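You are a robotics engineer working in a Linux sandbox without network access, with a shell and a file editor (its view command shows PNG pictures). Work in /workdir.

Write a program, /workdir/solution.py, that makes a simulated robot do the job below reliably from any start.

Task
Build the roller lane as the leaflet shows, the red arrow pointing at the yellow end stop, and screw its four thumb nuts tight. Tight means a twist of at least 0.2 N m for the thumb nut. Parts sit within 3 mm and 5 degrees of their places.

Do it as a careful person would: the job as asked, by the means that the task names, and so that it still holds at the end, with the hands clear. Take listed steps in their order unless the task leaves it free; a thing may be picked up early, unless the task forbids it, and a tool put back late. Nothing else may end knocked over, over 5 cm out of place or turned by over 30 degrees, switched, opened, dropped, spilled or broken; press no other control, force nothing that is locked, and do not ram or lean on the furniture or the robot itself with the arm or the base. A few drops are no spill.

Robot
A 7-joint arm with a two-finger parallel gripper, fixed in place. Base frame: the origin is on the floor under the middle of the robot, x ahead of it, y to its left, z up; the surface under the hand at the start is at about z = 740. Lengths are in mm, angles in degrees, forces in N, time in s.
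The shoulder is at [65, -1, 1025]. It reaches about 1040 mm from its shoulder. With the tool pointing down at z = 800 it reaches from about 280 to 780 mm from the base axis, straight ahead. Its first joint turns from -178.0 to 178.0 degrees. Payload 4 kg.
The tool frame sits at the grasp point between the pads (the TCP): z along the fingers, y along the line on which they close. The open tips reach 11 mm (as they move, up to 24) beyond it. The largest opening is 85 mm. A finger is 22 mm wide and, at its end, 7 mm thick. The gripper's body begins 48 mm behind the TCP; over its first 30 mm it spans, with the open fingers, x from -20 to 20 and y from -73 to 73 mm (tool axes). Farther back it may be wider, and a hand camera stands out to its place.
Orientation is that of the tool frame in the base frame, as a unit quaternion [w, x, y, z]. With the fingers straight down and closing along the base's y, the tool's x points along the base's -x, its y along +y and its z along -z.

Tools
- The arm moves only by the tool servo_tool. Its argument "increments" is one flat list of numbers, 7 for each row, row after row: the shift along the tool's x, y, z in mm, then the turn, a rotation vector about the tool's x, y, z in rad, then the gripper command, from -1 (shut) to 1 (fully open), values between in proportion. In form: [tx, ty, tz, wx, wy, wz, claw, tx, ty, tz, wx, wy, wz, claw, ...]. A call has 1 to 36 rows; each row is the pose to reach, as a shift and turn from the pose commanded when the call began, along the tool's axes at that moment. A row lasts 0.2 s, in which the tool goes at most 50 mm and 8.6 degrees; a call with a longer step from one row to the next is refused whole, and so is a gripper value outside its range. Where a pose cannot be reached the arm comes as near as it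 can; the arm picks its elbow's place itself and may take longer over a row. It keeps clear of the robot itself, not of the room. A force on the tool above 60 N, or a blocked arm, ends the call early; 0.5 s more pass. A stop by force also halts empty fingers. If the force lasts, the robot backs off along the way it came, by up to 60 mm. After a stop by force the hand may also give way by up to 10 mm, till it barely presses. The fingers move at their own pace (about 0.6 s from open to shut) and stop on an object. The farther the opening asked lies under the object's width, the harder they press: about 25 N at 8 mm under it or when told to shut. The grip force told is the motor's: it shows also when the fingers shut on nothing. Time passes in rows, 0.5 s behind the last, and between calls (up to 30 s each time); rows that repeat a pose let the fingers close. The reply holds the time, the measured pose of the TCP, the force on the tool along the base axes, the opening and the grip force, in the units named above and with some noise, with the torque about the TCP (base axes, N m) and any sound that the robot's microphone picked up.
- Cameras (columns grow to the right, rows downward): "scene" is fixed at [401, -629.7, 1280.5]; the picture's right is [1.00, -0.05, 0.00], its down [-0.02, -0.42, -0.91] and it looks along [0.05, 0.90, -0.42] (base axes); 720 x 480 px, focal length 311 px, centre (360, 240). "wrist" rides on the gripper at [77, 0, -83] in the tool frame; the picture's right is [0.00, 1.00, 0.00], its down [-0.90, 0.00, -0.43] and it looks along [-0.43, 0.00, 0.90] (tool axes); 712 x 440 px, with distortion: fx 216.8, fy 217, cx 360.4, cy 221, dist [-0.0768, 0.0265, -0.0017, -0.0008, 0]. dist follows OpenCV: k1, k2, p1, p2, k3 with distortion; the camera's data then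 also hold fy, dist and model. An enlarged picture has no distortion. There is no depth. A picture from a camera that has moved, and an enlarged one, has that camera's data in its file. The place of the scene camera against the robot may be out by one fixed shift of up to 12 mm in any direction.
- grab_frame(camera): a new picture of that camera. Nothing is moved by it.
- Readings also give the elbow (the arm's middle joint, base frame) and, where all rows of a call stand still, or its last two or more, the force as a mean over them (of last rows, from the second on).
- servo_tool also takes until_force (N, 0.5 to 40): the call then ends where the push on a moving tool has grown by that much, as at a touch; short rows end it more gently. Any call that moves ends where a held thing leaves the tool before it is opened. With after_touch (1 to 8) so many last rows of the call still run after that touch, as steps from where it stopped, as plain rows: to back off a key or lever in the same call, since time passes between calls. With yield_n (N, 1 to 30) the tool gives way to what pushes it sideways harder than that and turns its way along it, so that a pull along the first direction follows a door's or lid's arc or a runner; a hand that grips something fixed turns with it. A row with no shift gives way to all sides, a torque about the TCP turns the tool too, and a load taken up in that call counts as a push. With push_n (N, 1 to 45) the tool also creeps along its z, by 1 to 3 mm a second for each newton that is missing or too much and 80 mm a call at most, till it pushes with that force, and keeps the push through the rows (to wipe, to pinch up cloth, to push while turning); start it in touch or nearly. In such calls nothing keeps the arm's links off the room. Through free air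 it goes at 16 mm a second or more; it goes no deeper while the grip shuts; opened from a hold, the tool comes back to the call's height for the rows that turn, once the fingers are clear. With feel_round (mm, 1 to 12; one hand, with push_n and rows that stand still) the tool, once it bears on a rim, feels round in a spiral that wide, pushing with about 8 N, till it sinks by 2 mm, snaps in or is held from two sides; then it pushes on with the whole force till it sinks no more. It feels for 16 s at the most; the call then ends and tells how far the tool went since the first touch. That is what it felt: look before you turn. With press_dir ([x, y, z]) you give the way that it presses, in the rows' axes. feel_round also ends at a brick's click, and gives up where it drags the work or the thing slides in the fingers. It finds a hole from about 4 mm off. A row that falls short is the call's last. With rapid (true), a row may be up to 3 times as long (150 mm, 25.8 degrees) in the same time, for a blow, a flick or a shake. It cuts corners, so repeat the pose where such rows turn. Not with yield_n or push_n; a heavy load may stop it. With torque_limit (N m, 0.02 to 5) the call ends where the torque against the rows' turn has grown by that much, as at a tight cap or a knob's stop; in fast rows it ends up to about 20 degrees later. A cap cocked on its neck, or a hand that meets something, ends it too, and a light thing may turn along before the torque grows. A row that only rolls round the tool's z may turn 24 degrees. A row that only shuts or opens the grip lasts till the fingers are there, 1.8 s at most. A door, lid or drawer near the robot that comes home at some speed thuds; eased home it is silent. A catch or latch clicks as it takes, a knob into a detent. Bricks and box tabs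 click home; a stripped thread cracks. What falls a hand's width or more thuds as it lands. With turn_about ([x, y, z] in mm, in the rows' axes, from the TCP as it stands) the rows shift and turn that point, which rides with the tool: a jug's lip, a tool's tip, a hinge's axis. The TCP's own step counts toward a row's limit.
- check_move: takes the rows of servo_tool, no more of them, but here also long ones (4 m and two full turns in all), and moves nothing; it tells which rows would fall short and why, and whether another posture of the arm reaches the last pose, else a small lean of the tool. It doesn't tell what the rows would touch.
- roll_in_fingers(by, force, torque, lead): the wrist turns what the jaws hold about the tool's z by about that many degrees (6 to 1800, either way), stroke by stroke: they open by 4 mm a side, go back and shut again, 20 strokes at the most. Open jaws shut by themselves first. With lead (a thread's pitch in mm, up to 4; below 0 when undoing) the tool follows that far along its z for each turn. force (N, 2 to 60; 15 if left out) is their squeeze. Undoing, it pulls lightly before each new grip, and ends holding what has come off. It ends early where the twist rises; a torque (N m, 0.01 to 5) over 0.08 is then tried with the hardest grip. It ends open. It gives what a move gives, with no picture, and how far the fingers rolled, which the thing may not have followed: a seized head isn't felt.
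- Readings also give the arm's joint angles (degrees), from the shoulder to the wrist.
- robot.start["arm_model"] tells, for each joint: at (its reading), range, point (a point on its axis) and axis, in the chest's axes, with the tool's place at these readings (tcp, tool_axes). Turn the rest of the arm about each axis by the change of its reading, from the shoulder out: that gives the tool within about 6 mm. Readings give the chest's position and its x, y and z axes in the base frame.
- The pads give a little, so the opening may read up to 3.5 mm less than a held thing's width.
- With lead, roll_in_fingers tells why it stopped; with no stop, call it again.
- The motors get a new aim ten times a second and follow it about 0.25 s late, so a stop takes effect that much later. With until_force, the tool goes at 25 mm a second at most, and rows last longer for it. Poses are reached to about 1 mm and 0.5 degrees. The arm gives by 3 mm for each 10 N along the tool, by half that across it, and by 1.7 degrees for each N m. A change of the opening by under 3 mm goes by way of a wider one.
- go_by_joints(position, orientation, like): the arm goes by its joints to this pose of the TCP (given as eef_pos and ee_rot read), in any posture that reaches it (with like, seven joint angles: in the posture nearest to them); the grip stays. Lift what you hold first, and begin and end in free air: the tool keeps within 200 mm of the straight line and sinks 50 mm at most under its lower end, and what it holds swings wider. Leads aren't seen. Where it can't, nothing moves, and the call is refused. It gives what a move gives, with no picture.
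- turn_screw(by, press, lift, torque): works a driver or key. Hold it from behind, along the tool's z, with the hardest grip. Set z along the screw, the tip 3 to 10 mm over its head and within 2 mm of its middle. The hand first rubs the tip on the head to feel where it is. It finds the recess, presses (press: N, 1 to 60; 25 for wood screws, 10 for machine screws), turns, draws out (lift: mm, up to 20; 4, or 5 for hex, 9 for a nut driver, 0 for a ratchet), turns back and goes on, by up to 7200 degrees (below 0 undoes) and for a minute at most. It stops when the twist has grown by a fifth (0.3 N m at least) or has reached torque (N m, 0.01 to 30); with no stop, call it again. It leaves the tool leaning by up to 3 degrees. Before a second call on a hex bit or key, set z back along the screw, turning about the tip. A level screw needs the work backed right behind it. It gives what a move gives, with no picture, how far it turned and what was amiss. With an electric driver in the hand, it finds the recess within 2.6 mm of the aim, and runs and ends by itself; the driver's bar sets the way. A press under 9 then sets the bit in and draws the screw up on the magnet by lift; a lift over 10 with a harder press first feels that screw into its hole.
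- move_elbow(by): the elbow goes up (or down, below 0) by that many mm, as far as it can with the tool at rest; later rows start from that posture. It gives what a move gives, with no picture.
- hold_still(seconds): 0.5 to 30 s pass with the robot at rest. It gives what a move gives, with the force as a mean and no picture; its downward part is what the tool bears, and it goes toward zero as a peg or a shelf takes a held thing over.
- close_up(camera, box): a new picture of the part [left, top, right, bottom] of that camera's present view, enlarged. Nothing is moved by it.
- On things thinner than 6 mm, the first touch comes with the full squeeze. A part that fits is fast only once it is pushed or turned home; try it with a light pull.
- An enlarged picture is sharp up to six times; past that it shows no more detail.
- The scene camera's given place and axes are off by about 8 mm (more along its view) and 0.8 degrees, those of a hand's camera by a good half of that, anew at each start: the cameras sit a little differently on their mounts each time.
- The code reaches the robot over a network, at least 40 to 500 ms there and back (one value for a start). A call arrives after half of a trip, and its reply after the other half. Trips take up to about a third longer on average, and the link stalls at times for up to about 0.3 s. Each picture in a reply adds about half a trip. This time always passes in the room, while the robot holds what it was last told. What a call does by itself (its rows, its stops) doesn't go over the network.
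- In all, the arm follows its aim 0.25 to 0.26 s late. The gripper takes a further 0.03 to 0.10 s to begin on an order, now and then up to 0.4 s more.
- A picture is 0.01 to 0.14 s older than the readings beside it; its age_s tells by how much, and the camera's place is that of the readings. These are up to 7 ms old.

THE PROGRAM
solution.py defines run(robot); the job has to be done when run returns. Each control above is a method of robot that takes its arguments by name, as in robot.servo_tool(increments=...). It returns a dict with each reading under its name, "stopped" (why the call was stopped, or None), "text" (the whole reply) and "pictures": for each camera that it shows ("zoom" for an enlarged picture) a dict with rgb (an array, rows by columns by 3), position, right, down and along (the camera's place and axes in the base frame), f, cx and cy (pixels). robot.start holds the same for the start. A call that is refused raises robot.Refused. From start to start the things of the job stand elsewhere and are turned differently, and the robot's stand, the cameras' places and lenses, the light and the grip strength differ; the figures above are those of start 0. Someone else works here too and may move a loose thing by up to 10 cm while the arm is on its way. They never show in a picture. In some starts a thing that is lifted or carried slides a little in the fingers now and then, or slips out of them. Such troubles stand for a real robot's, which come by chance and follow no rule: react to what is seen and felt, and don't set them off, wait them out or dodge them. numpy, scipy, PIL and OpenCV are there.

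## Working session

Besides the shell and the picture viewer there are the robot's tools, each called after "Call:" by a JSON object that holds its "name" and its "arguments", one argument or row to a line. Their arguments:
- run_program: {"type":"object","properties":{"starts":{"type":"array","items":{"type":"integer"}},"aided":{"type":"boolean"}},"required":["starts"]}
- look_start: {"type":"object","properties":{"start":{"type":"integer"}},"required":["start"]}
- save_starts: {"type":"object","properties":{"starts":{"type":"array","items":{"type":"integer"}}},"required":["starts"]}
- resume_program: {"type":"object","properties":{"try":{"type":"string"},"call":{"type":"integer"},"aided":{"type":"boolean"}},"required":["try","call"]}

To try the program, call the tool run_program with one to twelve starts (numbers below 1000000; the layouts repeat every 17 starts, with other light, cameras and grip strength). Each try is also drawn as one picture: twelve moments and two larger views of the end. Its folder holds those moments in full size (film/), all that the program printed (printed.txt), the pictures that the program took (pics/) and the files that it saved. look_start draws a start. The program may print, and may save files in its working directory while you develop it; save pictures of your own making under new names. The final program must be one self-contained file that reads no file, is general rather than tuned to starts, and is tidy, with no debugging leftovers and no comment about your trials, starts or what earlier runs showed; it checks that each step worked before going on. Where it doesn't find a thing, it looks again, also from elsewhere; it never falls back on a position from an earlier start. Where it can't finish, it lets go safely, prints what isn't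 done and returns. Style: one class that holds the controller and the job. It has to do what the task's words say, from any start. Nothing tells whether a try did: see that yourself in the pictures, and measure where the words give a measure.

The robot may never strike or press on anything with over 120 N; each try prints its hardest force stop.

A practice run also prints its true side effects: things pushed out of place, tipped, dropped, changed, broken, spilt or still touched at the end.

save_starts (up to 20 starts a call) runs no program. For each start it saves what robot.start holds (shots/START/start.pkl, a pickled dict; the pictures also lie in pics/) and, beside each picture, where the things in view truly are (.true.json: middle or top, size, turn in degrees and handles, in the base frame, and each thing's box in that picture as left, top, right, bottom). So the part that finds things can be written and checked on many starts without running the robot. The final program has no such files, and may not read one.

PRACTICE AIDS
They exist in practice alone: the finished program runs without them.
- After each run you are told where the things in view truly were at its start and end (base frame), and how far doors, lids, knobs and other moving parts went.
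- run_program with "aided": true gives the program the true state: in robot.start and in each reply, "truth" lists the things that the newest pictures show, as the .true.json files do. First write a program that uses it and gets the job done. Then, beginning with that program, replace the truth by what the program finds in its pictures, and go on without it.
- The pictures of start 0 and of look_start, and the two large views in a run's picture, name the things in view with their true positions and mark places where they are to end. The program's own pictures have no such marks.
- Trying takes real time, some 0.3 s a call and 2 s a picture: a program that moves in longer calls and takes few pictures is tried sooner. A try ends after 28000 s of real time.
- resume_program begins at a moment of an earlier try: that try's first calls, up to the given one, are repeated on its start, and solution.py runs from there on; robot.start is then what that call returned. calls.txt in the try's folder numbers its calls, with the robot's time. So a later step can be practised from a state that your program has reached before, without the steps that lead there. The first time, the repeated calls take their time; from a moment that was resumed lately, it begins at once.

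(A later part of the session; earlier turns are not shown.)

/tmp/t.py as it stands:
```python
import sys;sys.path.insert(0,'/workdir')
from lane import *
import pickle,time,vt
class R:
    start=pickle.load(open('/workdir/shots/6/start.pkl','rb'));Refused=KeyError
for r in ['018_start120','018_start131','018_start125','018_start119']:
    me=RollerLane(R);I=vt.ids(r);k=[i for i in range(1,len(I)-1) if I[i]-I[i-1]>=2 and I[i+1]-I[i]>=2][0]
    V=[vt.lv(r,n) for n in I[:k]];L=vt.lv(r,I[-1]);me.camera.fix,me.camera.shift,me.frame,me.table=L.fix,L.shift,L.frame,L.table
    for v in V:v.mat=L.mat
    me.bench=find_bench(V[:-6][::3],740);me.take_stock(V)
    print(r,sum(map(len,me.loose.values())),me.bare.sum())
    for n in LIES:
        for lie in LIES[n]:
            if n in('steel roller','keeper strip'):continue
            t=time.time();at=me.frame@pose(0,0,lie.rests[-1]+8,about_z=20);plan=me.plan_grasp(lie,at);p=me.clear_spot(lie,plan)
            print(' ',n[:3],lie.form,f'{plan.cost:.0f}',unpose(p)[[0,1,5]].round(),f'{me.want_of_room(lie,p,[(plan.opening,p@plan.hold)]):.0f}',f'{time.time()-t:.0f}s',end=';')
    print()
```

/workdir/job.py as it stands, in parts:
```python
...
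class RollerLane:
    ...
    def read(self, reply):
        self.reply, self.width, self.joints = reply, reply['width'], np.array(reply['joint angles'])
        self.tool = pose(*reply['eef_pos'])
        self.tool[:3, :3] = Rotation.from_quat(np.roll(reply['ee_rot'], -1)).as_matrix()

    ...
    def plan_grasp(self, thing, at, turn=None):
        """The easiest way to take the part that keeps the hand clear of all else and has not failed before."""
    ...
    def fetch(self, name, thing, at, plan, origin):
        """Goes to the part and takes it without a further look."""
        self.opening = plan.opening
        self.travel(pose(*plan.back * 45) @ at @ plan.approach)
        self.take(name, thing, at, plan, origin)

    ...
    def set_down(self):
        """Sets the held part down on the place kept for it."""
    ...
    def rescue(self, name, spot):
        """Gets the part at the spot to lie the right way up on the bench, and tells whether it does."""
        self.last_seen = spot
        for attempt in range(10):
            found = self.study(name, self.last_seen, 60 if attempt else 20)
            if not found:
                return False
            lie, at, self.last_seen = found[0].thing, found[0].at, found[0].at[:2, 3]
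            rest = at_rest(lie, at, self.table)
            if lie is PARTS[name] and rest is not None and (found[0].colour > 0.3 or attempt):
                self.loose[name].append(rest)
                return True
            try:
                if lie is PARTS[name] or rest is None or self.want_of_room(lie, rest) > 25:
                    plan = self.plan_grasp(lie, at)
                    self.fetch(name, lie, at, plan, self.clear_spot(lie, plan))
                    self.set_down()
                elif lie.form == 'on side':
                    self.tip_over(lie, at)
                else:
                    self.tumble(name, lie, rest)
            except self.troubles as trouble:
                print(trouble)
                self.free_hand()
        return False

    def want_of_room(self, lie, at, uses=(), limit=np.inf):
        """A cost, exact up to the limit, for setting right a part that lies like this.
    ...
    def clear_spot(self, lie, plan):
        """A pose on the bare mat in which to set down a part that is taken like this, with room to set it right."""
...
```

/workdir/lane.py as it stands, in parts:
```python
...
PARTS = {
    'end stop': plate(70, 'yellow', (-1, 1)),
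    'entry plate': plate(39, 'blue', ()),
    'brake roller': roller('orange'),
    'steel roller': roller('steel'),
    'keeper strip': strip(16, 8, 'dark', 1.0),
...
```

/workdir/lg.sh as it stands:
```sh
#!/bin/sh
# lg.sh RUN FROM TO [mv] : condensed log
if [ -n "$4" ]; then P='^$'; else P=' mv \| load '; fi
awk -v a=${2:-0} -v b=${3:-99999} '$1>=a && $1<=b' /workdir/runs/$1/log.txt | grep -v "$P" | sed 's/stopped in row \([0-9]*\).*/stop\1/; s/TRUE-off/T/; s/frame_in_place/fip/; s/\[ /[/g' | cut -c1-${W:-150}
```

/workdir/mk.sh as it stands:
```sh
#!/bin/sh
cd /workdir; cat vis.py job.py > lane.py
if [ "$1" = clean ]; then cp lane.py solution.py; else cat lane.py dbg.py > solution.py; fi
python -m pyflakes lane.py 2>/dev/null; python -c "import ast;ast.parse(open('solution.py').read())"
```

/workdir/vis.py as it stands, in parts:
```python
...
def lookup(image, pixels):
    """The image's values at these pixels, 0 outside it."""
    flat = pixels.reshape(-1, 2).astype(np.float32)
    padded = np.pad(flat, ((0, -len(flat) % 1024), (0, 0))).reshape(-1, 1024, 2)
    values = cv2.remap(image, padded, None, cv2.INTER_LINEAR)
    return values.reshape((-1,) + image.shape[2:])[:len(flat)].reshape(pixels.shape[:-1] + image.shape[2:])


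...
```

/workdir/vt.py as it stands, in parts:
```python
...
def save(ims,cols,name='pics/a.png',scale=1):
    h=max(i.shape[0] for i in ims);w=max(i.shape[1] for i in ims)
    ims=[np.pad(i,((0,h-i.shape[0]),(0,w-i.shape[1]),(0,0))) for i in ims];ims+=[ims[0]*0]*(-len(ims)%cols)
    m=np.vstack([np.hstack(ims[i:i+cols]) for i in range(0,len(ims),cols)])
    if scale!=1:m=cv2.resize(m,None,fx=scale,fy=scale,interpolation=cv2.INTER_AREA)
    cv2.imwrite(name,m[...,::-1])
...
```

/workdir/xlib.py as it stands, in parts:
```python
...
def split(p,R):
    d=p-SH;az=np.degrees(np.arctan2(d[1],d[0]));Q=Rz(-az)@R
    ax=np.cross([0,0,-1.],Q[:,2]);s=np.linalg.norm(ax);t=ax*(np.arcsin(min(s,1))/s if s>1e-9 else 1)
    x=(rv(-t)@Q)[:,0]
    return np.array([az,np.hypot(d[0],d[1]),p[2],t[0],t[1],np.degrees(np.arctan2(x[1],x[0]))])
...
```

```bash
cd /workdir && sed -i 's/((0, -len(flat) % 1024), (0, 0))/((0, 1024 - len(flat) % 1024), (0, 0))/' vis.py && ./mk.sh; time python /tmp/t.py
```

```text
018_start120 20 6260
  end plate 2 [ 325. -425.   90.] 1 0s;  end on side 2 [ 350. -550.   90.] 6 0s;  ent plate 2 [ 325. -425.   90.] 1 0s;  ent on side 2 [ 350. -550.   90.] 3 0s;  bra roller 2 [ 325. -425.   90.] 1 0s;  spa sleeve 0 [ 350. -275.  120.] 1 0s;  spa lying 5 [ 350. -575. -150.] 12 2s;  gui strip 4 [ 325. -475.   90.] 0 0s;  gui on side 3 [ 325. -475.   90.] 3 0s;  thu sleeve 0 [ 350. -275.    0.] 1 0s;  thu lying 4 [ 325. -600. -150.] 12 2s;  thu sleeve 2 [ 375. -550.   30.] 12 1s;
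018_start131 20 6091
  end plate 3 [575. 425. 150.] 2 0s;  end on side 3 [675. -75.   0.] 3 0s;  ent plate 3 [575. 425. -30.] 1 0s;  ent on side 3 [675. -75.   0.] 3 0s;  bra roller 3 [575. 425. -30.] 1 0s;  spa sleeve 0 [500. 475. -90.] 1 0s;  spa lying 5 [600. 375. 120.] 11 1s;  gui strip 4 [650. 400. 150.] 2 0s;  gui on side 4 [675. -25.   0.] 3 0s;  thu sleeve 0 [525. 450. -30.] 0 0s;  thu lying 4 [600. 375. 120.] 10 1s;  thu sleeve 2 [ 700. -100.  -90.] 13 1s;
018_start125 20 5393
  end plate 2 [750. -25.   0.] 5 0s;  end on side 2 [750.   0.   0.] 10 0s;  ent plate 2 [750. -25. -90.] 2 0s;  ent on side 2 [725. -25.   0.] 3 0s;  bra roller 2 [750. -25.   0.] 0 0s;  spa sleeve 0 [ 725.    0. -120.] 1 0s;  spa lying 5 [725. -25. -90.] 9 0s;  gui strip 4 [375. 575.  30.] 3 0s;  gui on side 3 [325. 550.  30.] 2 1s;  thu sleeve 0 [ 750.    0. -120.] 1 0s;  thu lying 4 [725. -25. -90.] 9 0s;  thu sleeve 2 [725. -25. -90.] 8 0s;
018_start119 20 6049
  end plate 3 [350. 350. -60.] 2 0s;  end on side 3 [300. 350.  60.] 18 0s;  ent plate 3 [ 725. -125.  -30.] 0 0s;  ent on side 3 [325. 350. -60.] 10 0s;  bra roller 3 [325. 325. -30.] 1 0s;  spa sleeve 0 [350. 325.  60.] 1 0s;  spa lying 5 [ 700. -125.  -90.] 43 2s;  gui strip 4 [ 700. -100.  -30.] 0 0s;  gui on side 4 [ 700. -100.  -30.] 4 0s;  thu sleeve 0 [350. 325. -30.] 0 0s;  thu lying 4 [ 700. -125.  -90.] 46 2s;  thu sleeve 2 [ 700. -125.  -90.] 40 2s;
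real	2m2.068s
user	2m8.386s
sys	0m0.356s
```

```bash
cd /workdir && python - <<'E'
s=open('job.py').read()
s=s.replace("""        self.last_seen = spot
        for attempt in range(10):""","""        self.last_seen, moved = spot, False
        for attempt in range(10):""")
s=s.replace("""                if lie is PARTS[name] or rest is None or self.want_of_room(lie, rest) > 25:
                    plan = self.plan_grasp(lie, at)
                    self.fetch(name, lie, at, plan, self.clear_spot(lie, plan))
                    self.set_down()
""","""                if lie is PARTS[name] or rest is None or self.want_of_room(lie, rest) > (80 if moved else 25):
                    plan = self.plan_grasp(lie, at)
                    self.fetch(name, lie, at, plan, self.clear_spot(lie, plan))
                    self.set_down()
                    moved = True
""")
open('job.py','w').write(s)
E
./mk.sh; (cat lane.py dbg.py exp7.py; echo "SEED=1;NAMES=['end stop','entry plate','spacer','thumb nut','spacer','thumb nut','brake roller','guide rail']") > solution.py
```

```text
(no output)
```

Call:
{"name": "run_program", "arguments": {
  "starts": [119,120,125,131],
  "aided": true
}}

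```text
start 119: the program ran to its end; ended at 4366 s after 1806 calls; force stops 2, the hardest at 65 N; side effects: none; picture: runs/019_start119/film.png
truly, at the start (base frame, mm): lane frame middle [535.0, 309.0, 787.0], turned -62.0 degrees; steel roller middle [772.0, 110.0, 760.0], turned 43.0 degrees; steel roller middle [661.0, 8.0, 760.0], turned 43.0 degrees; brake roller middle [698.0, 42.0, 760.0], turned 43.0 degrees; steel roller middle [845.0, 177.0, 760.0], turned 43.0 degrees; steel roller middle [735.0, 76.0, 760.0], turned 43.0 degrees; brake roller middle [809.0, 143.0, 760.0], turned 43.0 degrees; end stop middle [97.0, 635.0, 775.0], turned 117.0 degrees; entry plate middle [880.0, -67.0, 759.0], turned -140.0 degrees; spacer middle [368.0, 161.0, 751.0], turned 170.0 degrees; spacer middle [207.0, 356.0, 751.0], turned 175.0 degrees; keeper strip middle [326.0, 510.0, 756.0], turned 41.0 degrees; guide rail middle [260.0, 585.0, 758.0], turned 41.0 degrees; spacer middle [467.0, 58.0, 751.0], turned -49.0 degrees; spacer middle [371.0, 213.0, 751.0], turned 6.0 degrees; keeper strip middle [295.0, 546.0, 756.0], turned 41.0 degrees
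truly, at the end (base frame, mm): lane frame middle [535.0, 310.0, 787.0], turned -62.0 degrees; steel roller middle [756.0, 91.0, 768.0], turned 47.0 degrees; steel roller middle [663.0, 9.0, 760.0], turned 43.0 degrees; brake roller middle [151.0, 747.0, 754.0], turned 120.0 degrees; steel roller middle [846.0, 179.0, 760.0], turned 43.0 degrees; steel roller middle [734.0, 75.0, 760.0], turned 47.0 degrees; brake roller middle [809.0, 144.0, 760.0], turned 44.0 degrees; end stop middle [142.0, 612.0, 775.0], turned -31.0 degrees; entry plate middle [801.0, -99.0, 759.0], turned -60.0 degrees; spacer middle [351.0, 325.0, 751.0], turned 138.0 degrees; spacer middle [365.0, 440.0, 748.0], turned 122.0 degrees; keeper strip middle [331.0, 509.0, 756.0], turned 43.0 degrees; guide rail middle [326.0, 277.0, 746.0], turned -30.0 degrees; spacer middle [467.0, 58.0, 751.0], turned -49.0 degrees; spacer middle [371.0, 213.0, 751.0], turned 6.0 degrees; keeper strip middle [299.0, 544.0, 756.0], turned 43.0 degrees
568 the fingers did not get the entry plate
602 the fingers did not get the entry plate
642 the fingers did not get the entry plate
683 the fingers did not get the entry plate
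726 the fingers did not get the entry plate
761 the fingers did not get the entry plate
1172 the fingers did not get the spacer
1212 the fingers did not get the spacer
1256 the fingers did not get the spacer
1295 the fingers did not get the spacer
1338 the fingers did not get the spacer
1380 the fingers did not get the spacer
1416 the fingers did not get the spacer
1458 the fingers did not get the spacer
1501 the fingers did not get the spacer
1545 the fingers did not get the spacer
1658 the fingers did not get the spacer
1694 the fingers did not get the spacer
1733 the fingers did not get the spacer
1771 the hand was stopped on its way
1810 the fingers did not get the spacer
1844 the fingers did not get the spacer
1884 the fingers did not get the spacer
1919 the fingers did not get the spacer
1954 the fingers did not get the spacer
1997 the fingers did not get the spacer
2059 the fingers did not get the spacer
2101 the fingers did not get the spacer
2142 the fingers did not get the spacer
2185 the fingers did not get the spacer
2225 the fingers did not get the spacer
2262 the fingers did not get the spacer
2299 the fingers did not get the spacer
2336 the fingers did not get the spacer
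2371 the fingers did not get the spacer
2416 the fingers did not get the spacer
2459 the fingers did not get the spacer
2501 the fingers did not get the spacer
2537 the fingers did not get the spacer
2574 the fingers did not get the spacer
2615 the fingers did not get the spacer
2656 the fingers did not get the spacer
2687 the hand was stopped on its way
2726 the fingers did not get the spacer
2765 the fingers did not get the spacer
2802 the fingers did not get the spacer
2868 the fingers did not get the spacer
2907 the fingers did not get the spacer
2947 the hand was stopped on its way
2984 the fingers did not get the spacer
3016 the hand was stopped on its way
3047 the hand was stopped on its way
3084 the fingers did not get the spacer
3121 the fingers did not get the spacer
3159 the fingers did not get the spacer
3202 the fingers did not get the spacer
3878 the fingers did not get the thumb nut
3923 the fingers did not get the thumb nut
3967 the fingers did not get the thumb nut

start 120: the program ran to its end; ended at 2816 s after 1333 calls; force stops 0; side effects: none; picture: runs/019_start120/film.png
truly, at the start (base frame, mm): lane frame middle [518.0, -65.0, 787.0], turned 88.0 degrees; steel roller middle [576.0, -391.0, 760.0], turned -15.0 degrees; steel roller middle [431.0, -353.0, 760.0], turned -15.0 degrees; brake roller middle [479.0, -366.0, 760.0], turned -15.0 degrees; steel roller middle [673.0, -416.0, 760.0], turned -15.0 degrees; steel roller middle [527.0, -378.0, 760.0], turned -15.0 degrees; brake roller middle [624.0, -404.0, 760.0], turned -15.0 degrees; end stop middle [428.0, 517.0, 775.0], turned 124.0 degrees; entry plate middle [528.0, -581.0, 759.0], turned 57.0 degrees; spacer middle [283.0, 63.0, 751.0], turned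 -82.0 degrees; spacer middle [280.0, -93.0, 751.0], turned 113.0 degrees; keeper strip middle [470.0, 180.0, 756.0], turned 3.0 degrees; guide rail middle [465.0, 280.0, 758.0], turned 3.0 degrees; spacer middle [393.0, 34.0, 751.0], turned -50.0 degrees; spacer middle [385.0, 76.0, 751.0], turned -116.0 degrees; keeper strip middle [468.0, 228.0, 756.0], turned 3.0 degrees
truly, at the end (base frame, mm): lane frame middle [518.0, -65.0, 787.0], turned 88.0 degrees; steel roller middle [576.0, -391.0, 760.0], turned -15.0 degrees; steel roller middle [431.0, -353.0, 760.0], turned -15.0 degrees; brake roller middle [481.0, -184.0, 759.0], turned 20.0 degrees; steel roller middle [673.0, -416.0, 760.0], turned -15.0 degrees; steel roller middle [527.0, -378.0, 760.0], turned -15.0 degrees; brake roller middle [624.0, -404.0, 760.0], turned -15.0 degrees; end stop middle [424.0, 499.0, 756.0], turned -80.0 degrees; entry plate middle [460.0, -524.0, 759.0], turned 57.0 degrees; spacer middle [283.0, 63.0, 751.0], turned -82.0 degrees; spacer middle [280.0, -93.0, 751.0], turned 113.0 degrees; keeper strip middle [473.0, 247.0, 756.0], turned 15.0 degrees; guide rail middle [453.0, 337.0, 758.0], turned 7.0 degrees; spacer middle [376.0, 76.0, 751.0], turned -94.0 degrees; spacer middle [335.0, -248.0, 751.0], turned -88.0 degrees; keeper strip middle [468.0, 294.0, 756.0], turned 14.0 degrees
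163 the fingers did not get the end stop
200 the fingers did not get the end stop
235 the fingers did not get the end stop
267 the fingers did not get the end stop
304 the fingers did not get the end stop
340 the fingers did not get the end stop
374 the fingers did not get the end stop
407 the fingers did not get the end stop
439 the fingers did not get the end stop
470 the fingers did not get the end stop
531 the fingers did not get the end stop
570 the fingers did not get the end stop
604 the fingers did not get the end stop
645 the fingers did not get the end stop
681 the fingers did not get the end stop
713 the fingers did not get the end stop
745 the fingers did not get the end stop
782 the fingers did not get the end stop
822 the fingers did not get the end stop
854 the fingers did not get the end stop
915 the fingers did not get the end stop
957 the fingers did not get the end stop
989 the fingers did not get the end stop

start 125: the program ran to its end; ended at 2052 s after 836 calls; force stops 0; side effects: none; picture: runs/019_start125/film.png
truly, at the start (base frame, mm): lane frame middle [477.0, 367.0, 787.0], turned -44.0 degrees; steel roller middle [705.0, 188.0, 760.0], turned 45.0 degrees; steel roller middle [599.0, 82.0, 760.0], turned 45.0 degrees; brake roller middle [634.0, 118.0, 760.0], turned 45.0 degrees; steel roller middle [775.0, 259.0, 760.0], turned 45.0 degrees; steel roller middle [669.0, 153.0, 760.0], turned 45.0 degrees; brake roller middle [740.0, 224.0, 760.0], turned 45.0 degrees; end stop middle [0.0, 696.0, 775.0], turned -152.0 degrees; entry plate middle [868.0, 67.0, 759.0], turned -156.0 degrees; spacer middle [327.0, 274.0, 751.0], turned -121.0 degrees; spacer middle [375.0, 296.0, 751.0], turned 138.0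 degrees; keeper strip middle [273.0, 583.0, 756.0], turned 44.0 degrees; guide rail middle [548.0, 498.0, 746.0], turned -46.0 degrees; spacer middle [240.0, 422.0, 751.0], turned 150.0 degrees; spacer middle [416.0, 664.0, 751.0], turned 107.0 degrees; keeper strip middle [240.0, 618.0, 756.0], turned 44.0 degrees
truly, at the end (base frame, mm): lane frame middle [477.0, 367.0, 787.0], turned -44.0 degrees; steel roller middle [705.0, 188.0, 760.0], turned 45.0 degrees; steel roller middle [599.0, 82.0, 760.0], turned 45.0 degrees; brake roller middle [633.0, 120.0, 760.0], turned 45.0 degrees; steel roller middle [775.0, 259.0, 760.0], turned 45.0 degrees; steel roller middle [669.0, 153.0, 760.0], turned 45.0 degrees; brake roller middle [740.0, 224.0, 760.0], turned 45.0 degrees; end stop middle [-5.0, 699.0, 775.0], turned -152.0 degrees; entry plate middle [754.0, 9.0, 759.0], turned -74.0 degrees; spacer middle [275.0, 504.0, 748.0], turned 90.0 degrees; spacer middle [367.0, 281.0, 751.0], turned 145.0 degrees; keeper strip middle [273.0, 583.0, 756.0], turned 44.0 degrees; guide rail middle [551.0, 499.0, 746.0], turned -49.0 degrees; spacer middle [240.0, 422.0, 751.0], turned 150.0 degrees; spacer middle [416.0, 664.0, 751.0], turned 107.0 degrees; keeper strip middle [240.0, 618.0, 756.0], turned 44.0 degrees

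start 131: the program ran to its end; ended at 2698 s after 1176 calls; force stops 1, the hardest at 60 N; side effects: none; picture: runs/019_start131/film.png
truly, at the start (base frame, mm): lane frame middle [361.0, 382.0, 787.0], turned -46.0 degrees; steel roller middle [651.0, 183.0, 760.0], turned 50.0 degrees; steel roller middle [554.0, 69.0, 760.0], turned 50.0 degrees; brake roller middle [586.0, 107.0, 760.0], turned 50.0 degrees; steel roller middle [716.0, 259.0, 760.0], turned 50.0 degrees; steel roller middle [619.0, 145.0, 760.0], turned 50.0 degrees; brake roller middle [683.0, 221.0, 760.0], turned 50.0 degrees; end stop middle [-80.0, 693.0, 775.0], turned -69.0 degrees; entry plate middle [797.0, 34.0, 759.0], turned -84.0 degrees; spacer middle [-31.0, 499.0, 751.0], turned 2.0 degrees; spacer middle [159.0, 418.0, 751.0], turned -95.0 degrees; keeper strip middle [197.0, 548.0, 756.0], turned 42.0 degrees; guide rail middle [130.0, 623.0, 758.0], turned 42.0 degrees; spacer middle [202.0, 324.0, 751.0], turned 125.0 degrees; spacer middle [368.0, 213.0, 751.0], turned -48.0 degrees; keeper strip middle [165.0, 584.0, 756.0], turned 42.0 degrees
truly, at the end (base frame, mm): lane frame middle [361.0, 382.0, 787.0], turned -46.0 degrees; steel roller middle [651.0, 183.0, 760.0], turned 50.0 degrees; steel roller middle [554.0, 69.0, 760.0], turned 50.0 degrees; brake roller middle [589.0, 109.0, 760.0], turned 49.0 degrees; steel roller middle [716.0, 259.0, 760.0], turned 50.0 degrees; steel roller middle [619.0, 145.0, 760.0], turned 50.0 degrees; brake roller middle [683.0, 221.0, 760.0], turned 50.0 degrees; end stop middle [676.0, -152.0, 775.0], turned -99.0 degrees; entry plate middle [684.0, 5.0, 759.0], turned -59.0 degrees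; spacer middle [-31.0, 499.0, 751.0], turned 2.0 degrees; spacer middle [159.0, 418.0, 751.0], turned -95.0 degrees; keeper strip middle [197.0, 548.0, 756.0], turned 42.0 degrees; guide rail middle [526.0, 426.0, 751.0], turned 120.0 degrees; spacer middle [202.0, 324.0, 751.0], turned 125.0 degrees; spacer middle [386.0, 216.0, 751.0], turned 92.0 degrees; keeper strip middle [165.0, 584.0, 756.0], turned 42.0 degrees
```

```bash
cd /workdir; W=200 ./lg.sh 019_start120 0 330 mv | cut -c1-190 | sed -n 1,400p | grep -n "" | sed -n '/DROP/,$p' | head -50
```

```text
34:105 DROP end stop [525. 290. 862.] call 56
35:111 mv 4 [559.2 311.3 909.6] miss [-0.7 -0.6 -0. 0.2 0.1 -0.1] True F [0.0, 0.1, -0.1] [0.01, -0.02, 0.02] w 85.2 [27 38 -8 80 6 52 -4]
36:112 load [0.1 0.09 -0.06 0. -0.01 -0.02]
37:112 NEWPOS end stop [538. 356. 755.] -70.0 tilt 105
38:112 NEWPOS guide rail [466. 266. 758.] -5.0 tilt 0
39:115 mv 14 [559.2 311.3 909.6] miss [1.1 -0.5 1.1 0.3 0.2 0.4] True F [-0.6, 0.4, 0.1] [0.0, 0.02, 0.02] w 85.2 [47 47 22 64 -6 73 -98]
40:116 load [0.12 0.02 -0.21 -0.03 0.04 -0.02]
41:123 mv 29 [559.2 311.3 909.6] miss [-0.5 0.3 0.8 0. -0.1 -0.2] True F [-0.4, -0.4, 1.2] [0.02, 0.01, 0.02] w 85.2 [11 51 -37 62 19 75 90]
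42:124 load [0.05 0.07 0.18 -0.01 0.03 0. ]
43:124 study 65 [525. 290.] 160 5s | L1 0.95 c1.0 [538. 356. 14.] t13 T [-0.4 -0.6 1.2] tilt 105
44:130 mv 1 [559.6 311.2 909. ] miss [-0.1 0. 0.2 -0. -0.1 0.1] True F [-0.9, 0.1, 0.5] [-0.01, -0.02, -0.02] w 85.2 [11 51 -37 62 19 75 90]
45:132 swing [11. 51. -37. 62. 19. 75. 90.] [26. 46. -2. 63. -8. 74. 107.]
46:136 mv 14 [570.3 380.4 909.6] miss [0.1 -1.6 0.7 0.1 0.2 0.1] True F [0.0, -0.4, -0.1] [-0.01, 0.02, 0.02] w 85.2 [48 44 24 69 -20 60 13]
47:137 load [-0.25 0.18 0.23 0.01 -0.02 -0.01]
48:141 mv 14 [570.3 380.4 909.6] miss [1.1 -0.8 -0.3 0.1 -0.1 -0.1] True F [0.0, 0.5, -0.6] [-0.01, 0.0, -0.01] w 85.2 [58 59 51 48 -32 86 -86]
49:142 load [0.17 -0.1 -0.23 -0.01 -0.01 -0.02]
50:148 mv 28 [570.3 380.4 909.6] miss [-0.8 -0.1 -0.4 0.1 -0.1 -0.2] True F [-0.2, -0.7, -0.2] [0.03, -0.01, 0.03] w 85.2 [31 54 -3 47 -7 82 105]
51:150 load [0.29 -0.15 0.07 0.02 -0.01 0.03]
52:150 study 76 [538. 356.] 20 4s | L1 0.96 c0.9 [538. 356. 15.] t15 T [-0.2 -0.4 0.5] tilt 105
53:150 clear_spot [425. 500. 0.] grasp 30 room 2 0s
54:158 mv 19 [540.2 349.1 810.2] miss [0.8 -0.4 -0.2 0.1 0. 0.4] True F [-0.8, -0.3, 0.4] [0.0, -0.04, 0.01] w 82.2 [43 51 22 76 -31 58 9]
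55:159 mv 2 [539.5 351.6 793.4] miss [-0.1 -0.1 -0.3 0.1 -0. -0.3] True F [0.5, 1.4, 0.2] [0.02, -0.06, 0.02] w 82.2 [43 52 21 76 -31 56 9]
56:159 ! servo_tool stop7
57:161 mv 6 [538.2 355.8 765.8] miss [-1.8 -1.1 -5. -0.2 -0. 0.3] False F [-0.2, 0.4, 0.9] [-0.09, -0.03, -0.02] w 82.2 [43 54 20 77 -32 53 9]
58:163 mv 2 [540.2 349.1 810.2] miss [-1.1 1. -1. 0.1 0. 0.3] True F [-0.1, -0.5, 0.6] [-0.01, 0.0, -0.02] w 82.2 [42 51 21 76 -30 57 8]
59:163 PRINT the fingers did not get the end stop
60:165 mv 3 [539.8 348. 881.3] miss [1.5 -0.9 -0. 0. 0. 0.1] True F [0.3, 0.0, 0.2] [-0.02, -0.01, 0.03] w 82.2 [43 46 22 71 -27 66 5]
61:166 mv 4 [570.2 380.2 909.6] miss [-0.7 0.9 1.2 0. 0.2 -0.2] True F [-0.4, 0.7, 0.1] [-0.01, 0.01, -0.02] w 85.6 [48 45 24 69 -20 60 13]
62:168 load [-0.03 0.17 -0.12 0.02 0.05 0.04]
63:171 mv 14 [570.2 380.2 909.6] miss [-0.3 0.2 0.2 0.2 -0. -0.1] True F [0.0, 0.3, 0.4] [-0.01, -0.01, 0.01] w 85.6 [58 58 49 49 -30 85 -87]
64:172 load [-0.17 0.19 0.29 0.02 0.01 0.01]
65:179 mv 28 [570.2 380.2 909.6] miss [0.2 -0. 0.3 -0.1 0.2 -0.1] True F [0.3, -0.8, 0.1] [0.02, -0.02, 0.0] w 85.6 [31 54 -3 47 -7 81 105]
66:180 load [0.01 -0.1 -0.25 -0.01 0.01 0.03]
67:180 study 91 [538. 356.] 60 5s | L1 0.96 c0.9 [538. 356. 15.] t14 T [-0.2 -0.3 0.6] tilt 105
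68:180 clear_spot [425. 500. 0.] grasp 46 room 2 0s
69:190 mv 20 [560.3 355.7 810.3] miss [-2.4 1.8 -1.3 -0. -0.1 0.2] True F [-0.2, -1.0, 0.1] [0.05, 0.03, 0.0] w 82.1 [33 70 14 32 -24 98 -3]
70:191 mv 2 [554. 356.2 794.5] miss [0.8 -0.7 1. -0. -0.1 0.2] True F [0.1, 0.0, 0.3] [-0.01, 0.0, -0.02] w 82.1 [33 71 14 35 -24 94 -2]
71:192 mv 1 [554. 356.2 794.5] miss [1.3 -1.3 1. -0.2 -0.2 -0.4] True F [0.1, 0.0, 0.3] [0.04, -0.01, 0.0] w 82.1 [33 71 14 34 -24 95 -2]
72:193 mv 1 [554. 356.2 794.5] miss [-0.5 0. -0.9 0.2 0.3 0.1] True F [0.4, 0.4, -0.7] [-0.02, 0.03, -0.03] w 82.1 [34 70 17 36 -27 94 -1]
73:195 mv 6 [543.7 357.1 768.5] miss [1.2 -0.6 -3.6 -0. 0.3 0.2] True F [-0.7, -1.4, 4.5] [-0.21, -0.08, -0.05] w 82.5 [35 70 16 40 -26 90 0]
74:200 mv 2 [560.3 355.7 810.3] miss [-1.1 3. 3.4 0. -0.2 -0.3] True F [1.1, -0.1, 0.5] [-0.03, 0.01, -0.03] w 82.3 [33 71 16 33 -26 97 -2]
75:200 PRINT the fingers did not get the end stop
76:202 mv 3 [559.1 352.6 884.7] miss [-0.9 -1.4 -1.2 0. 0. -0. ] True F [-0.6, -0.2, -0.3] [0.01, 0.02, 0.03] w 82.3 [32 68 15 25 -25 107 -5]
77:204 mv 6 [570.2 380.1 909.6] miss [1.3 -1.5 0.8 0.1 -0.1 -0.2] True F [0.2, 0.5, 0.0] [-0.01, 0.0, -0.02] w 85.0 [47 44 20 68 -17 60 11]
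78:205 load [-0.15 -0.08 0.1 0. 0. -0.01]
79:205 NEWPOS end stop [528. 383. 755.] -69.0 tilt 105
80:205 NEWPOS keeper strip [469. 199. 756.] 8.0 tilt 0
81:205 NEWPOS guide rail [459. 284. 758.] 0.0 tilt 0
82:205 NEWPOS keeper strip [463. 245. 756.] 7.0 tilt 0
83:209 mv 15 [570.2 380.1 909.6] miss [-0.1 -1. -0.1 -0.1 0.3 0.4] True F [-0.1, -0.1, 0.4] [0.0, 0.04, -0.01] w 85.0 [57 58 47 48 -28 85 -89]
```

```bash
cd /workdir && for s in 119 120 125 131; do echo == $s; grep -h "DROP\|RESULT\|ERR\|Trace" runs/019_start$s/log.txt | cut -c1-100 | paste - - ; done
```

```text
== 119
124 DROP end stop [532. 361. 862.] call 55	465 RESULT end stop True 341
495 DROP entry plate [801. 134. 863.] call 206	840 RESULT entry plate True 344
860 DROP spacer [502. 366. 862.] call 358	955 RESULT spacer True 95
982 DROP thumb nut [498. 215. 874.] call 413	1090 RESULT thumb nut True 108
1112 DROP spacer [388. 450. 862.] call 467	3254 RESULT spacer False 2141
3278 DROP thumb nut [344. 302. 874.] call 1383	4096 RESULT thumb nut False 818
4124 DROP brake roller [653. 125. 876.] call 1708	4229 RESULT brake roller True 105
4257 DROP guide rail [464. 464. 872.] call 1763	4354 RESULT guide rail True 97
== 120
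105 DROP end stop [525. 290. 862.] call 56	1774 RESULT end stop False 1669
1787 ERR the entry plate is not where it was seen	1810 DROP spacer [539. -76. 862.] call 867
1896 RESULT spacer True 86	1915 DROP thumb nut [444. -24. 880.] call 918
2008 RESULT thumb nut True 92	2034 DROP spacer [532. 59. 862.] call 973
2114 RESULT spacer True 81	2136 DROP thumb nut [ 328. -142. 823.] call 1024
2734 RESULT thumb nut False 597	2759 DROP brake roller [ 547. -139. 876.] call 1304
2804 RESULT brake roller True 45	2809 ERR the guide rail is not where it was seen
== 125
105 DROP end stop [ -0. 696. 861.] call 51	146 RESULT end stop True 41
175 DROP entry plate [861. 65. 866.] call 83	310 RESULT entry plate True 135
332 DROP spacer [327. 274. 861.] call 154	1483 RESULT spacer False 1151
1503 DROP thumb nut [417. 309. 876.] call 608	1782 RESULT thumb nut False 278
1790 ERR the spacer is not where it was seen	1805 DROP thumb nut [532. 282. 876.] call 725
1902 RESULT thumb nut True 97	1925 DROP brake roller [625. 143. 875.] call 777
1972 RESULT brake roller True 47	1992 DROP guide rail [548. 499. 862.] call 810
2043 RESULT guide rail True 51	
== 131
115 DROP end stop [ 71. 669. 863.] call 56	301 RESULT end stop True 186
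323 DROP entry plate [533. 406. 862.] call 140	456 RESULT entry plate True 133
481 DROP spacer [344. 273. 862.] call 212	526 RESULT spacer True 45
544 DROP thumb nut [255. 278. 823.] call 241	1200 RESULT thumb nut False 655
1220 ERR the fingers did not get the spacer	1236 DROP thumb nut [361. 134. 862.] call 523
1279 RESULT thumb nut True 43	1300 DROP brake roller [585. 108. 876.] call 552
1349 RESULT brake roller True 50	1371 DROP guide rail [309. 512. 872.] call 585
2688 RESULT guide rail False 1317	
```

```bash
cd /workdir && W=135 ./lg.sh 019_start119 120 1400 | grep -v "NEWPOS\|swing\|locate\|plan \|PICK" | head -90
```

```text
124 DROP end stop [532. 361. 862.] call 55
145 study 64 [532. 361.] 160 5s | L1 0.87 c0.9 [534. 342. 33.] t14 T [-0.2 0. -0.1] tilt 86
169 study 73 [534. 342.] 20 3s | L1 0.87 c0.9 [534. 342. 33.] t14 T [-0.4 -0.1 0.1] tilt 86
169 clear_spot [50. 625. 30.] grasp 0 room 7 0s
192 ! servo_tool stop16
224 study 95 [50. 625.] 60 5s | L1 0.91 c0.8 [50. 624. 9.] t7 R T [0.6 0.2 0. ] tilt 94
224 tip_over 95 1
234 ! servo_tool stop14
262 study 110 [50. 624.] 60 5s | L1 0.90 c0.7 [63. 601. 9.] t9 R T [-0. 0.4 -0. ] tilt 94
262 tip_over 110 39
298 study 125 [63. 601.] 60 5s | L1 0.91 c0.8 [63. 600. 9.] t7 R T [0.7 0. 0.1] tilt 94
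298 tip_over 125 43
308 ! servo_tool stop14
337 study 140 [63. 600.] 60 5s | L1 0.90 c0.7 [70. 586. 9.] t8 R T [0.3 0.4 0.3] tilt 94
337 clear_spot [75. 650. 60.] grasp 2 room 3 0s
358 ! servo_tool stop17
384 study 159 [75. 650.] 60 4s | L1 0.90 c0.8 [77. 650. 9.] t4 R T [0.2 0. -0.2] tilt 94
384 tip_over 159 2
394 ! servo_tool stop12
423 study 175 [77. 650.] 60 5s | L1 0.91 c0.8 [100. 636. 9.] t5 R T [-0.2 -0.1 0. ] tilt 94
423 tip_over 175 20
436 ! servo_tool stop14
465 study 193 [100. 636.] 60 4s | L0 0.87 c0.8 [142. 612. 1.] t0 R T [-0.1 -0.3 -1.1] tilt 0
465 RESULT end stop True 341
495 DROP entry plate [801. 134. 863.] call 206
522 study 217 [801. 134.] 160 5s | L0 0.73 c1.0 [827. 80. 13.] t41 T [-0.1 -0.2 0.4] tilt 42
550 study 228 [827. 80.] 20 3s | L0 0.74 c0.9 [827. 81. 14.] t42 T [-0.2 0. 0.4] tilt 42
550 clear_spot [800. -125. 180.] grasp 111 room 1 0s
564 ! servo_tool stop7
568 PRINT the fingers did not get the entry plate
588 study 245 [827. 81.] 60 3s | L0 0.73 c0.9 [827. 80. 13.] t38 T [-0.7 0.1 0.2] tilt 38
588 clear_spot [800. -100. -150.] grasp 121 room 3 0s
598 ! servo_tool stop7
602 PRINT the fingers did not get the entry plate
626 study 261 [827. 80.] 60 4s | L0 0.74 c0.9 [828. 80. 13.] t35 T [0.3 -0.4 0.2] tilt 35
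626 clear_spot [800. -100. -150.] grasp 129 room 1 0s
637 ! servo_tool stop7
642 PRINT the fingers did not get the entry plate
666 study 278 [828. 80.] 60 4s | L0 0.74 c0.9 [828. 79. 12.] t40 T [0.4 -0.4 0.9] tilt 41
666 clear_spot [350. 350. 120.] grasp 142 room 2 0s
678 ! servo_tool stop7
683 PRINT the fingers did not get the entry plate
709 study 295 [828. 79.] 60 3s | L0 0.74 c1.0 [830. 83. 14.] t40 T [0.4 -0.5 0.8] tilt 40
709 clear_spot [800. -125. 180.] grasp 186 room 1 0s
721 ! servo_tool stop7
726 PRINT the fingers did not get the entry plate
745 study 311 [830. 83.] 60 4s | L0 0.74 c0.9 [830. 83. 15.] t37 T [-0.4 0.5 0.3] tilt 37
745 clear_spot [800. -100. -150.] grasp 191 room 1 0s
756 ! servo_tool stop7
761 PRINT the fingers did not get the entry plate
780 study 326 [830. 83.] 60 4s | L0 0.75 c0.9 [831. 83. 15.] t38 T [-0. -0. 0.9] tilt 38
780 clear_spot [800. -100. -150.] grasp 201 room 3 0s
809 ! servo_tool stop17
840 study 347 [800. -100.] 60 2s | L0 0.73 c0.8 [801. -99. -1.] t1 R T [0.4 0.2 0.4] tilt 0
840 RESULT entry plate True 344
855 ! servo_tool None ['heard: thud']
860 DROP spacer [502. 366. 862.] call 358
880 study 367 [502. 366.] 160 4s | L0 0.68 c0.2 [496. 353. 2.] t2 R T [0.9 0.9 3.5] tilt 0
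908 study 378 [496. 353.] 20 2s | L0 0.75 c0.1 [497. 353. 6.] t0 T [0.3 0.2 -1.1] tilt 0
908 clear_spot [350. 325. -30.] grasp 0 room 1 0s
925 ! servo_tool stop17
955 study 399 [350. 325.] 60 3s | L0 0.89 c0.8 [346. 325. 2.] t13 R T [2.7 -0. -0.7] tilt 0
955 RESULT spacer True 95
978 ! servo_tool None ['heard: thud']
982 DROP thumb nut [498. 215. 874.] call 413
1006 study 424 [498. 215.] 160 11s | L0 0.90 c1.0 [502. 193. 42.] t6 | L2 0.67 c0.0 [635. 60. 41.] t61
1040 study 435 [502. 193.] 20 4s | L0 0.92 c1.0 [503. 194. 42.] t0
1040 clear_spot [275. 350. 120.] grasp 2 room 1 0s
1063 ! servo_tool stop15
1090 study 455 [275. 350.] 60 3s | L0 0.95 c1.0 [274. 351. 2.] t8 R
1090 RESULT thumb nut True 108
1108 ! servo_tool None ['heard: thud']
1112 DROP spacer [388. 450. 862.] call 467
1133 study 476 [388. 450.] 160 4s | L1 0.90 c0.9 [360. 438. 11.] t17 T [1.8 -0.7 -2.4] tilt 90 | L0 0.72 c-0.1 [405. 563. -8.] t10 TRUE
1156 study 485 [360. 438.] 20 2s | L1 0.86 c0.9 [361. 439. 10.] t1 R T [-0.2 -0.6 -1.4] tilt 90
1156 clear_spot [-25. 625. 180.] grasp 49 room 25 2s
1168 ! servo_tool stop2
1172 PRINT the fingers did not get the spacer
1195 study 502 [361. 439.] 60 4s | L1 0.91 c0.9 [360. 438. 11.] t9 R T [1.1 -0.6 -2.5] tilt 90
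1195 clear_spot [25. 625. 0.] grasp 47 room 50 2s
1212 PRINT the fingers did not get the spacer
1238 study 520 [360. 438.] 60 4s | L1 0.88 c0.9 [366. 438. 10.] t8 R T [0.6 0. -1.9] tilt 90
1238 clear_spot [-25. 625. 180.] grasp 155 room 26 2s
1251 ! servo_tool stop6
1256 PRINT the fingers did not get the spacer
1280 study 537 [366. 438.] 60 3s | L1 0.88 c0.8 [366. 438. 10.] t9 R T [0.7 0.3 -1.4] tilt 90
1280 clear_spot [25. 625. 0.] grasp 169 room 50 2s
1291 ! servo_tool stop5
1295 PRINT the fingers did not get the spacer
1322 study 554 [366. 438.] 60 4s | L1 0.89 c0.9 [366. 438. 10.] t8 R T [0.7 0.2 -2. ] tilt 90
```

```bash
cd /workdir && W=175 ./lg.sh 019_start119 228 240 mv | cut -c1-125; echo; W=175 ./lg.sh 019_start119 266 276 mv | cut -c1-125;echo; W=175 ./lg.sh 019_start119 390 400 mv | cut -c1-125; echo; W=175 ./lg.sh 019_start119 432 442 mv | cut -c1-125; cat vt.py | head -40
```

```text
233 mv 13 [62.8 600.6 829.2] miss [-0.3 0.1 0.7 -0.1 0.1 -0. ] True F [0.3, -0.8, 0.5] [0.0, 0.03, -0.02] w 0.1 [100 67 21 37
234 mv 2 [62.8 600.6 801.2] miss [-0.6 -0.2 -0.8 -0.1 0.1 -0. ] True F [-0.4, 0.0, 0.6] [0.03, -0.01, 0.02] w 0.1 [100 69 20 
234 ! servo_tool stop14
238 mv 13 [62.8 600.6 783.2] miss [0.2 -0.1 -2.5 0.2 -0.2 -0.1] False F [-0.7, 0.7, 0.4] [0.0, -0.02, 0.01] w 0.1 [100 70 20 

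271 mv 13 [75.6 577.7 830.1] miss [1.2 0.2 0.4 -0.2 0.1 0.1] True F [-0.5, 0.5, 0.6] [0.02, 0.01, -0.02] w 0.0 [99 63 19 46 -
272 mv 2 [75.6 577.7 802.1] miss [-0.3 -0.8 -0. -0. -0.2 -0. ] True F [0.4, -0.6, -0.4] [0.0, 0.01, 0.04] w 0.0 [99 65 19 47 
274 mv 1 [75.6 577.7 802.1] miss [0.4 -0.2 0.8 -0. -0.2 -0. ] True F [0.1, 0.0, -0.1] [0.0, 0.0, -0.02] w 0.0 [99 65 19 47 -7

392 mv 9 [100.6 636.3 828. ] miss [1. -1.4 -0.2 0.2 0.1 -0. ] True F [-0.2, 0.2, -0.3] [0.02, 0.0, -0.01] w 0.0 [98 66 13 38 
393 mv 2 [100.6 636.3 800. ] miss [1. -0.4 -0.4 0.2 0.1 -0. ] True F [-0.1, 0.0, 0.1] [-0.01, 0.0, 0.0] w 0.0 [98 68 12 39 5 
394 mv 1 [100.6 636.3 800. ] miss [-0.1 0. -0.5 0.2 0.1 -0. ] True F [-0.1, -0.2, -0.2] [0.06, -0.01, -0.02] w 0.0 [98 68 12 
394 ! servo_tool stop12
398 mv 13 [100.6 636.3 782. ] miss [-2.5 0.2 -3.8 -0.1 -0.1 0. ] False F [0.5, 1.0, 0.7] [0.03, 0.01, 0.0] w 0.0 [98 69 12 40

432 mv 2 [123.4 622.7 800.2] miss [-0.3 0.6 -2.1 0.1 -0.1 -0.1] True F [0.7, 0.2, -0.9] [-0.02, -0.03, 0.0] w 0.0 [95 65 7 45
434 mv 1 [123.4 622.7 800.2] miss [-1.3 -0. 0.2 0.1 -0.1 -0.1] True F [-0.5, 0.6, -0.1] [0.0, -0.02, 0.01] w 0.0 [95 65 7 46 
435 mv 1 [123.4 622.7 800.2] miss [0. 0.8 -0.5 0.1 -0.1 -0.1] True F [-0.8, 0.5, -0.7] [0.01, -0.03, 0.0] w 0.0 [95 65 7 45 1
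436 mv 1 [123.4 622.7 800.2] miss [-0.7 0.2 -0.1 0.1 -0.1 -0.1] True F [0.7, -0.8, -0.6] [0.01, -0.03, 0.0] w 0.0 [95 65 7 45
436 ! servo_tool stop14
440 mv 13 [123.4 622.7 782.2] miss [-0.8 0.1 -3.5 0.3 -0.1 0.4] False F [0.4, -1.0, 0.3] [-0.01, -0.04, 0.01] w 0.0 [95 66 7 
from vis import *
import pickle,time,sys,glob
np.set_printoptions(precision=2,suppress=True,linewidth=200)
S=[17,20,22,23,25,28,31,33]
def toolpose(p,q):
    T=np.eye(4);T[:3,3]=p;T[:3,:3]=Rotation.from_quat(np.roll(q,-1)).as_matrix();return T
def mk(v,corr=np.eye(4),bias=np.zeros(3),mat=None):
    T=np.eye(4);T[:3,:3]=Rotation.from_matrix(np.c_[v['right'],v['down'],v['along']]).as_matrix();T[:3,3]=v['position']-bias
    rgb=v['rgb'];tool=toolpose(v['tcp'],v['rot']) if 'tcp' in v else None
    return Record(rgb=rgb,log=np.log(rgb.astype(np.float32)+8),raw=T,pose=T@corr,f=float(v['f']),centre=np.float32([v['cx'],v['cy']]),size=np.array(rgb.shape[1::-1]),maps={},mat=mat,tool=tool,hiding=[(hand(v['width']),tool)] if tool is not None else [],truth=v.get('truth'),width=v.get('width'))
def ld(run,n,**k): return mk(pickle.load(open(f'{run}/{n}.pkl','rb')),**k)
def th(v,name):
    t=v.truth;t=t['things'] if isinstance(t,dict) else t
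    return [x for x in t if x['name']==name]
def draw(v,thing,at,im=None,col=(0,255,255),hiding=()):
    im=v.rgb.copy() if im is None else im
    p,n,_=seen_edges(v,thing,at)
    for u in project(v,carry(at,p)): cv2.circle(im,(int(round(u[0]*16)),int(round(u[1]*16))),12,col,-1,cv2.LINE_AA,4)
    return im
def save(ims,cols,name='pics/a.png',scale=1):
    h=max(i.shape[0] for i in ims);w=max(i.shape[1] for i in ims)
    ims=[np.pad(i,((0,h-i.shape[0]),(0,w-i.shape[1]),(0,0))) for i in ims];ims+=[ims[0]*0]*(-len(ims)%cols)
    m=np.vstack([np.hstack(ims[i:i+cols]) for i in range(0,len(ims),cols)])
    if scale!=1:m=cv2.resize(m,None,fx=scale,fy=scale,interpolation=cv2.INTER_AREA)
    cv2.imwrite(name,m[...,::-1])
def lv(run,n):
    d=pickle.load(open(f'runs/{run}/v{n:04d}.pkl','rb'));v=Record(**d);v.rgb=cv2.imdecode(v.jpg,1);v.log=np.log(v.rgb.astype(np.float32)+8);v.maps={}
    v.hiding=[(hand(v.width),v.tool)]
    if v.held:v.hiding.append((PARTS[v.held[0]],v.tool@v.held[1]))
    v.lane=[] if v.frame is None else [(FRAME,v.frame)]+[(PARTS[n],v.frame@p) for n,p in v.placed]
    return v
def ids(run): return sorted(int(f[-8:-4]) for f in glob.glob(f'runs/{run}/v*.pkl'))
```

```bash
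cd /workdir && cat > mo.py <<'E'
import sys,vt,cv2,numpy as np
# mo.py cols scale run:id run:id ...
ims=[]
for a in sys.argv[3:]:
    r,n=a.split(':');I=vt.ids(r);n=max(i for i in I if i<=int(n));im=vt.lv(r,n).rgb.copy();cv2.putText(im,f'{r[-3:]}:{n}',(5,22),0,0.8,(255,255,0),2);ims.append(im)
vt.save(ims,int(sys.argv[1]),scale=float(sys.argv[2]))
E
python mo.py 3 0.62 019_start119:228 019_start119:485 019_start119:1450 019_start120:76 019_start120:1100 019_start125:200 019_start125:640 019_start131:300 019_start131:640
for s in "119 3270 3500" "120 2130 2400" "125 330 560" "125 1500 1700" "131 540 760" "131 1370 1600"; do set -- $s; echo == $1; W=150 ./lg.sh 019_start$1 $2 $3 | grep -v "NEWPOS\|swing\|locate\|plan \|PICK" | head -11; done
```

```text
== 119
3274 ! servo_tool None ['heard: thud']
3278 DROP thumb nut [344. 302. 874.] call 1383
3302 study 1394 [344. 302.] 160 6s | L2 0.90 c0.8 [306. 290. 1.] t2 R
3331 study 1405 [306. 290.] 20 4s | L2 0.94 c1.0 [306. 290. 2.] t1 R
3331 clear_spot [-25. 600. 30.] grasp 0 room 35 2s
3355 ! servo_tool stop18
3382 study 1424 [-25. 600.] 60 7s | L2 0.96 c1.0 [-26. 600. 1.] t1 R
3382 clear_spot [-25. 600. 30.] grasp 0 room 35 2s
3407 ! servo_tool stop17
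3434 study 1444 [-25. 600.] 60 4s | L2 0.96 c1.0 [-26. 601. 2.] t1 R
3434 clear_spot [-25. 600. 30.] grasp 0 room 35 2s
== 120
2136 DROP thumb nut [328. -142. 823.] call 1024
2155 study 1033 [328. -142.] 160 5s | L2 0.97 c0.8 [345. -84. 0.] t2 R
2177 study 1042 [345. -84.] 20 6s | L2 0.96 c1.0 [345. -84. 0.] t2 R
2177 clear_spot [375. -575. -150.] grasp 3 room 9 2s
2204 ! servo_tool stop18
2234 study 1066 [375. -575.] 60 5s | L2 0.99 c1.0 [375. -573. 1.] t1 R
2234 clear_spot [425. -550. 30.] grasp 0 room 8 1s
2252 ! servo_tool stop16
2276 study 1085 [425. -550.] 60 5s | L2 0.99 c1.0 [423. -551. 1.] t1 R
2276 clear_spot [425. -550. 30.] grasp 0 room 8 0s
2296 ! servo_tool stop19
== 125
332 DROP spacer [327. 274. 861.] call 154
351 study 163 [327. 274.] 160 4s | L1 0.69 c0.5 [342. 260. 8.] t1 R T [-0.4 -1.1 0.5] tilt 90
374 study 172 [342. 260.] 20 2s | L1 0.75 c0.6 [342. 261. 9.] t1 R T [0.3 0.5 -0. ] tilt 90
374 clear_spot [275. 500. 180.] grasp 3 room 48 1s
399 ! servo_tool stop18
426 study 192 [275. 500.] 60 3s | L1 0.94 c1.0 [273. 500. 9.] t3 R T [0.5 -0.3 -0.5] tilt 90
426 clear_spot [275. 500. 180.] grasp 2 room 44 1s
450 ! servo_tool stop17
476 study 211 [275. 500.] 60 4s | L1 0.93 c1.0 [273. 501. 9.] t2 R T [0.6 -0.6 -0.3] tilt 90
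476 clear_spot [275. 500. 180.] grasp 2 room 44 1s
500 ! servo_tool stop17
== 125
1500 ! servo_tool None ['heard: thud']
1503 DROP thumb nut [417. 309. 876.] call 608
1526 study 619 [417. 309.] 160 12s
1559 study 630 [400. 400.] 160 7s | L1 0.63 c0.7 [483. 360. -3.] t0
1584 study 639 [483. 360.] 20 5s
1608 study 648 [400. 200.] 160 11s | L2 0.65 c0.1 [371. 279. 8.] t17
1636 study 657 [371. 279.] 20 5s
1660 study 666 [510. 510.] 160 7s | L0 0.89 c0.4 [480. 384. -13.] t62 | L0 0.58 c0.2 [570. 634. 25.] t46
1685 study 675 [480. 384.] 20 4s
== 131
544 DROP thumb nut [255. 278. 823.] call 241
565 study 250 [255. 278.] 160 12s | L2 0.94 c0.8 [302. 266. 1.] t3 R | L0 0.85 c0.5 [341. 386. -14.] t59
596 study 259 [302. 266.] 20 4s | L2 0.94 c1.0 [303. 267. 1.] t1 R
596 clear_spot [600. 350. -60.] grasp 4 room 35 2s
615 ! servo_tool stop17
640 study 278 [600. 350.] 60 3s | L2 0.95 c1.0 [601. 352. 2.] t1 R
640 clear_spot [600. 375. 120.] grasp 0 room 13 1s
660 ! servo_tool stop17
689 study 297 [600. 375.] 60 3s | L2 0.95 c1.0 [600. 376. 2.] t0 R
689 clear_spot [600. 375. 120.] grasp 0 room 13 1s
739 study 317 [600. 375.] 60 3s | L2 0.95 c1.0 [601. 374. 1.] t0 R
== 131
1371 DROP guide rail [309. 512. 872.] call 585
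1391 study 594 [309. 512.] 160 4s | L1 0.92 c1.0 [278. 511. 26.] t4 T [-0.5 0.6 0.8] tilt 88
1414 study 603 [278. 511.] 20 2s | L1 0.92 c1.0 [278. 510. 27.] t6 T [0.3 0.3 -0.3] tilt 88
1414 clear_spot [525. 425. 120.] grasp 7 room 8 0s
1432 ! servo_tool stop18
1459 study 624 [525. 425.] 60 4s | L1 0.94 c1.0 [525. 425. 12.] t9 R T [0.2 -1.5 -0.5] tilt 90 | L1 0.60 c0.6 [520. 449. 42.] t38 TRUE-off [-12.3 -14.
1459 tip_over 624 7
1471 ! servo_tool stop12
1498 study 641 [525. 425.] 60 4s | L1 0.94 c1.0 [550. 441. 11.] t3 R T [-0.4 0.9 0.5] tilt 90 | L1 0.68 c0.7 [538. 458. 39.] t17 TRUE-off [-13.2 -0.3 
1498 clear_spot [525. 425. 120.] grasp 3 room 8 0s
1539 study 660 [525. 425.] 60 4s | L1 0.95 c1.0 [524. 424. 13.] t11 R T [-0.3 -2. -0.8] tilt 90 | L1 0.73 c0.6 [513. 450. 33.] t28 TRUE-off [-15.6 -1.
```

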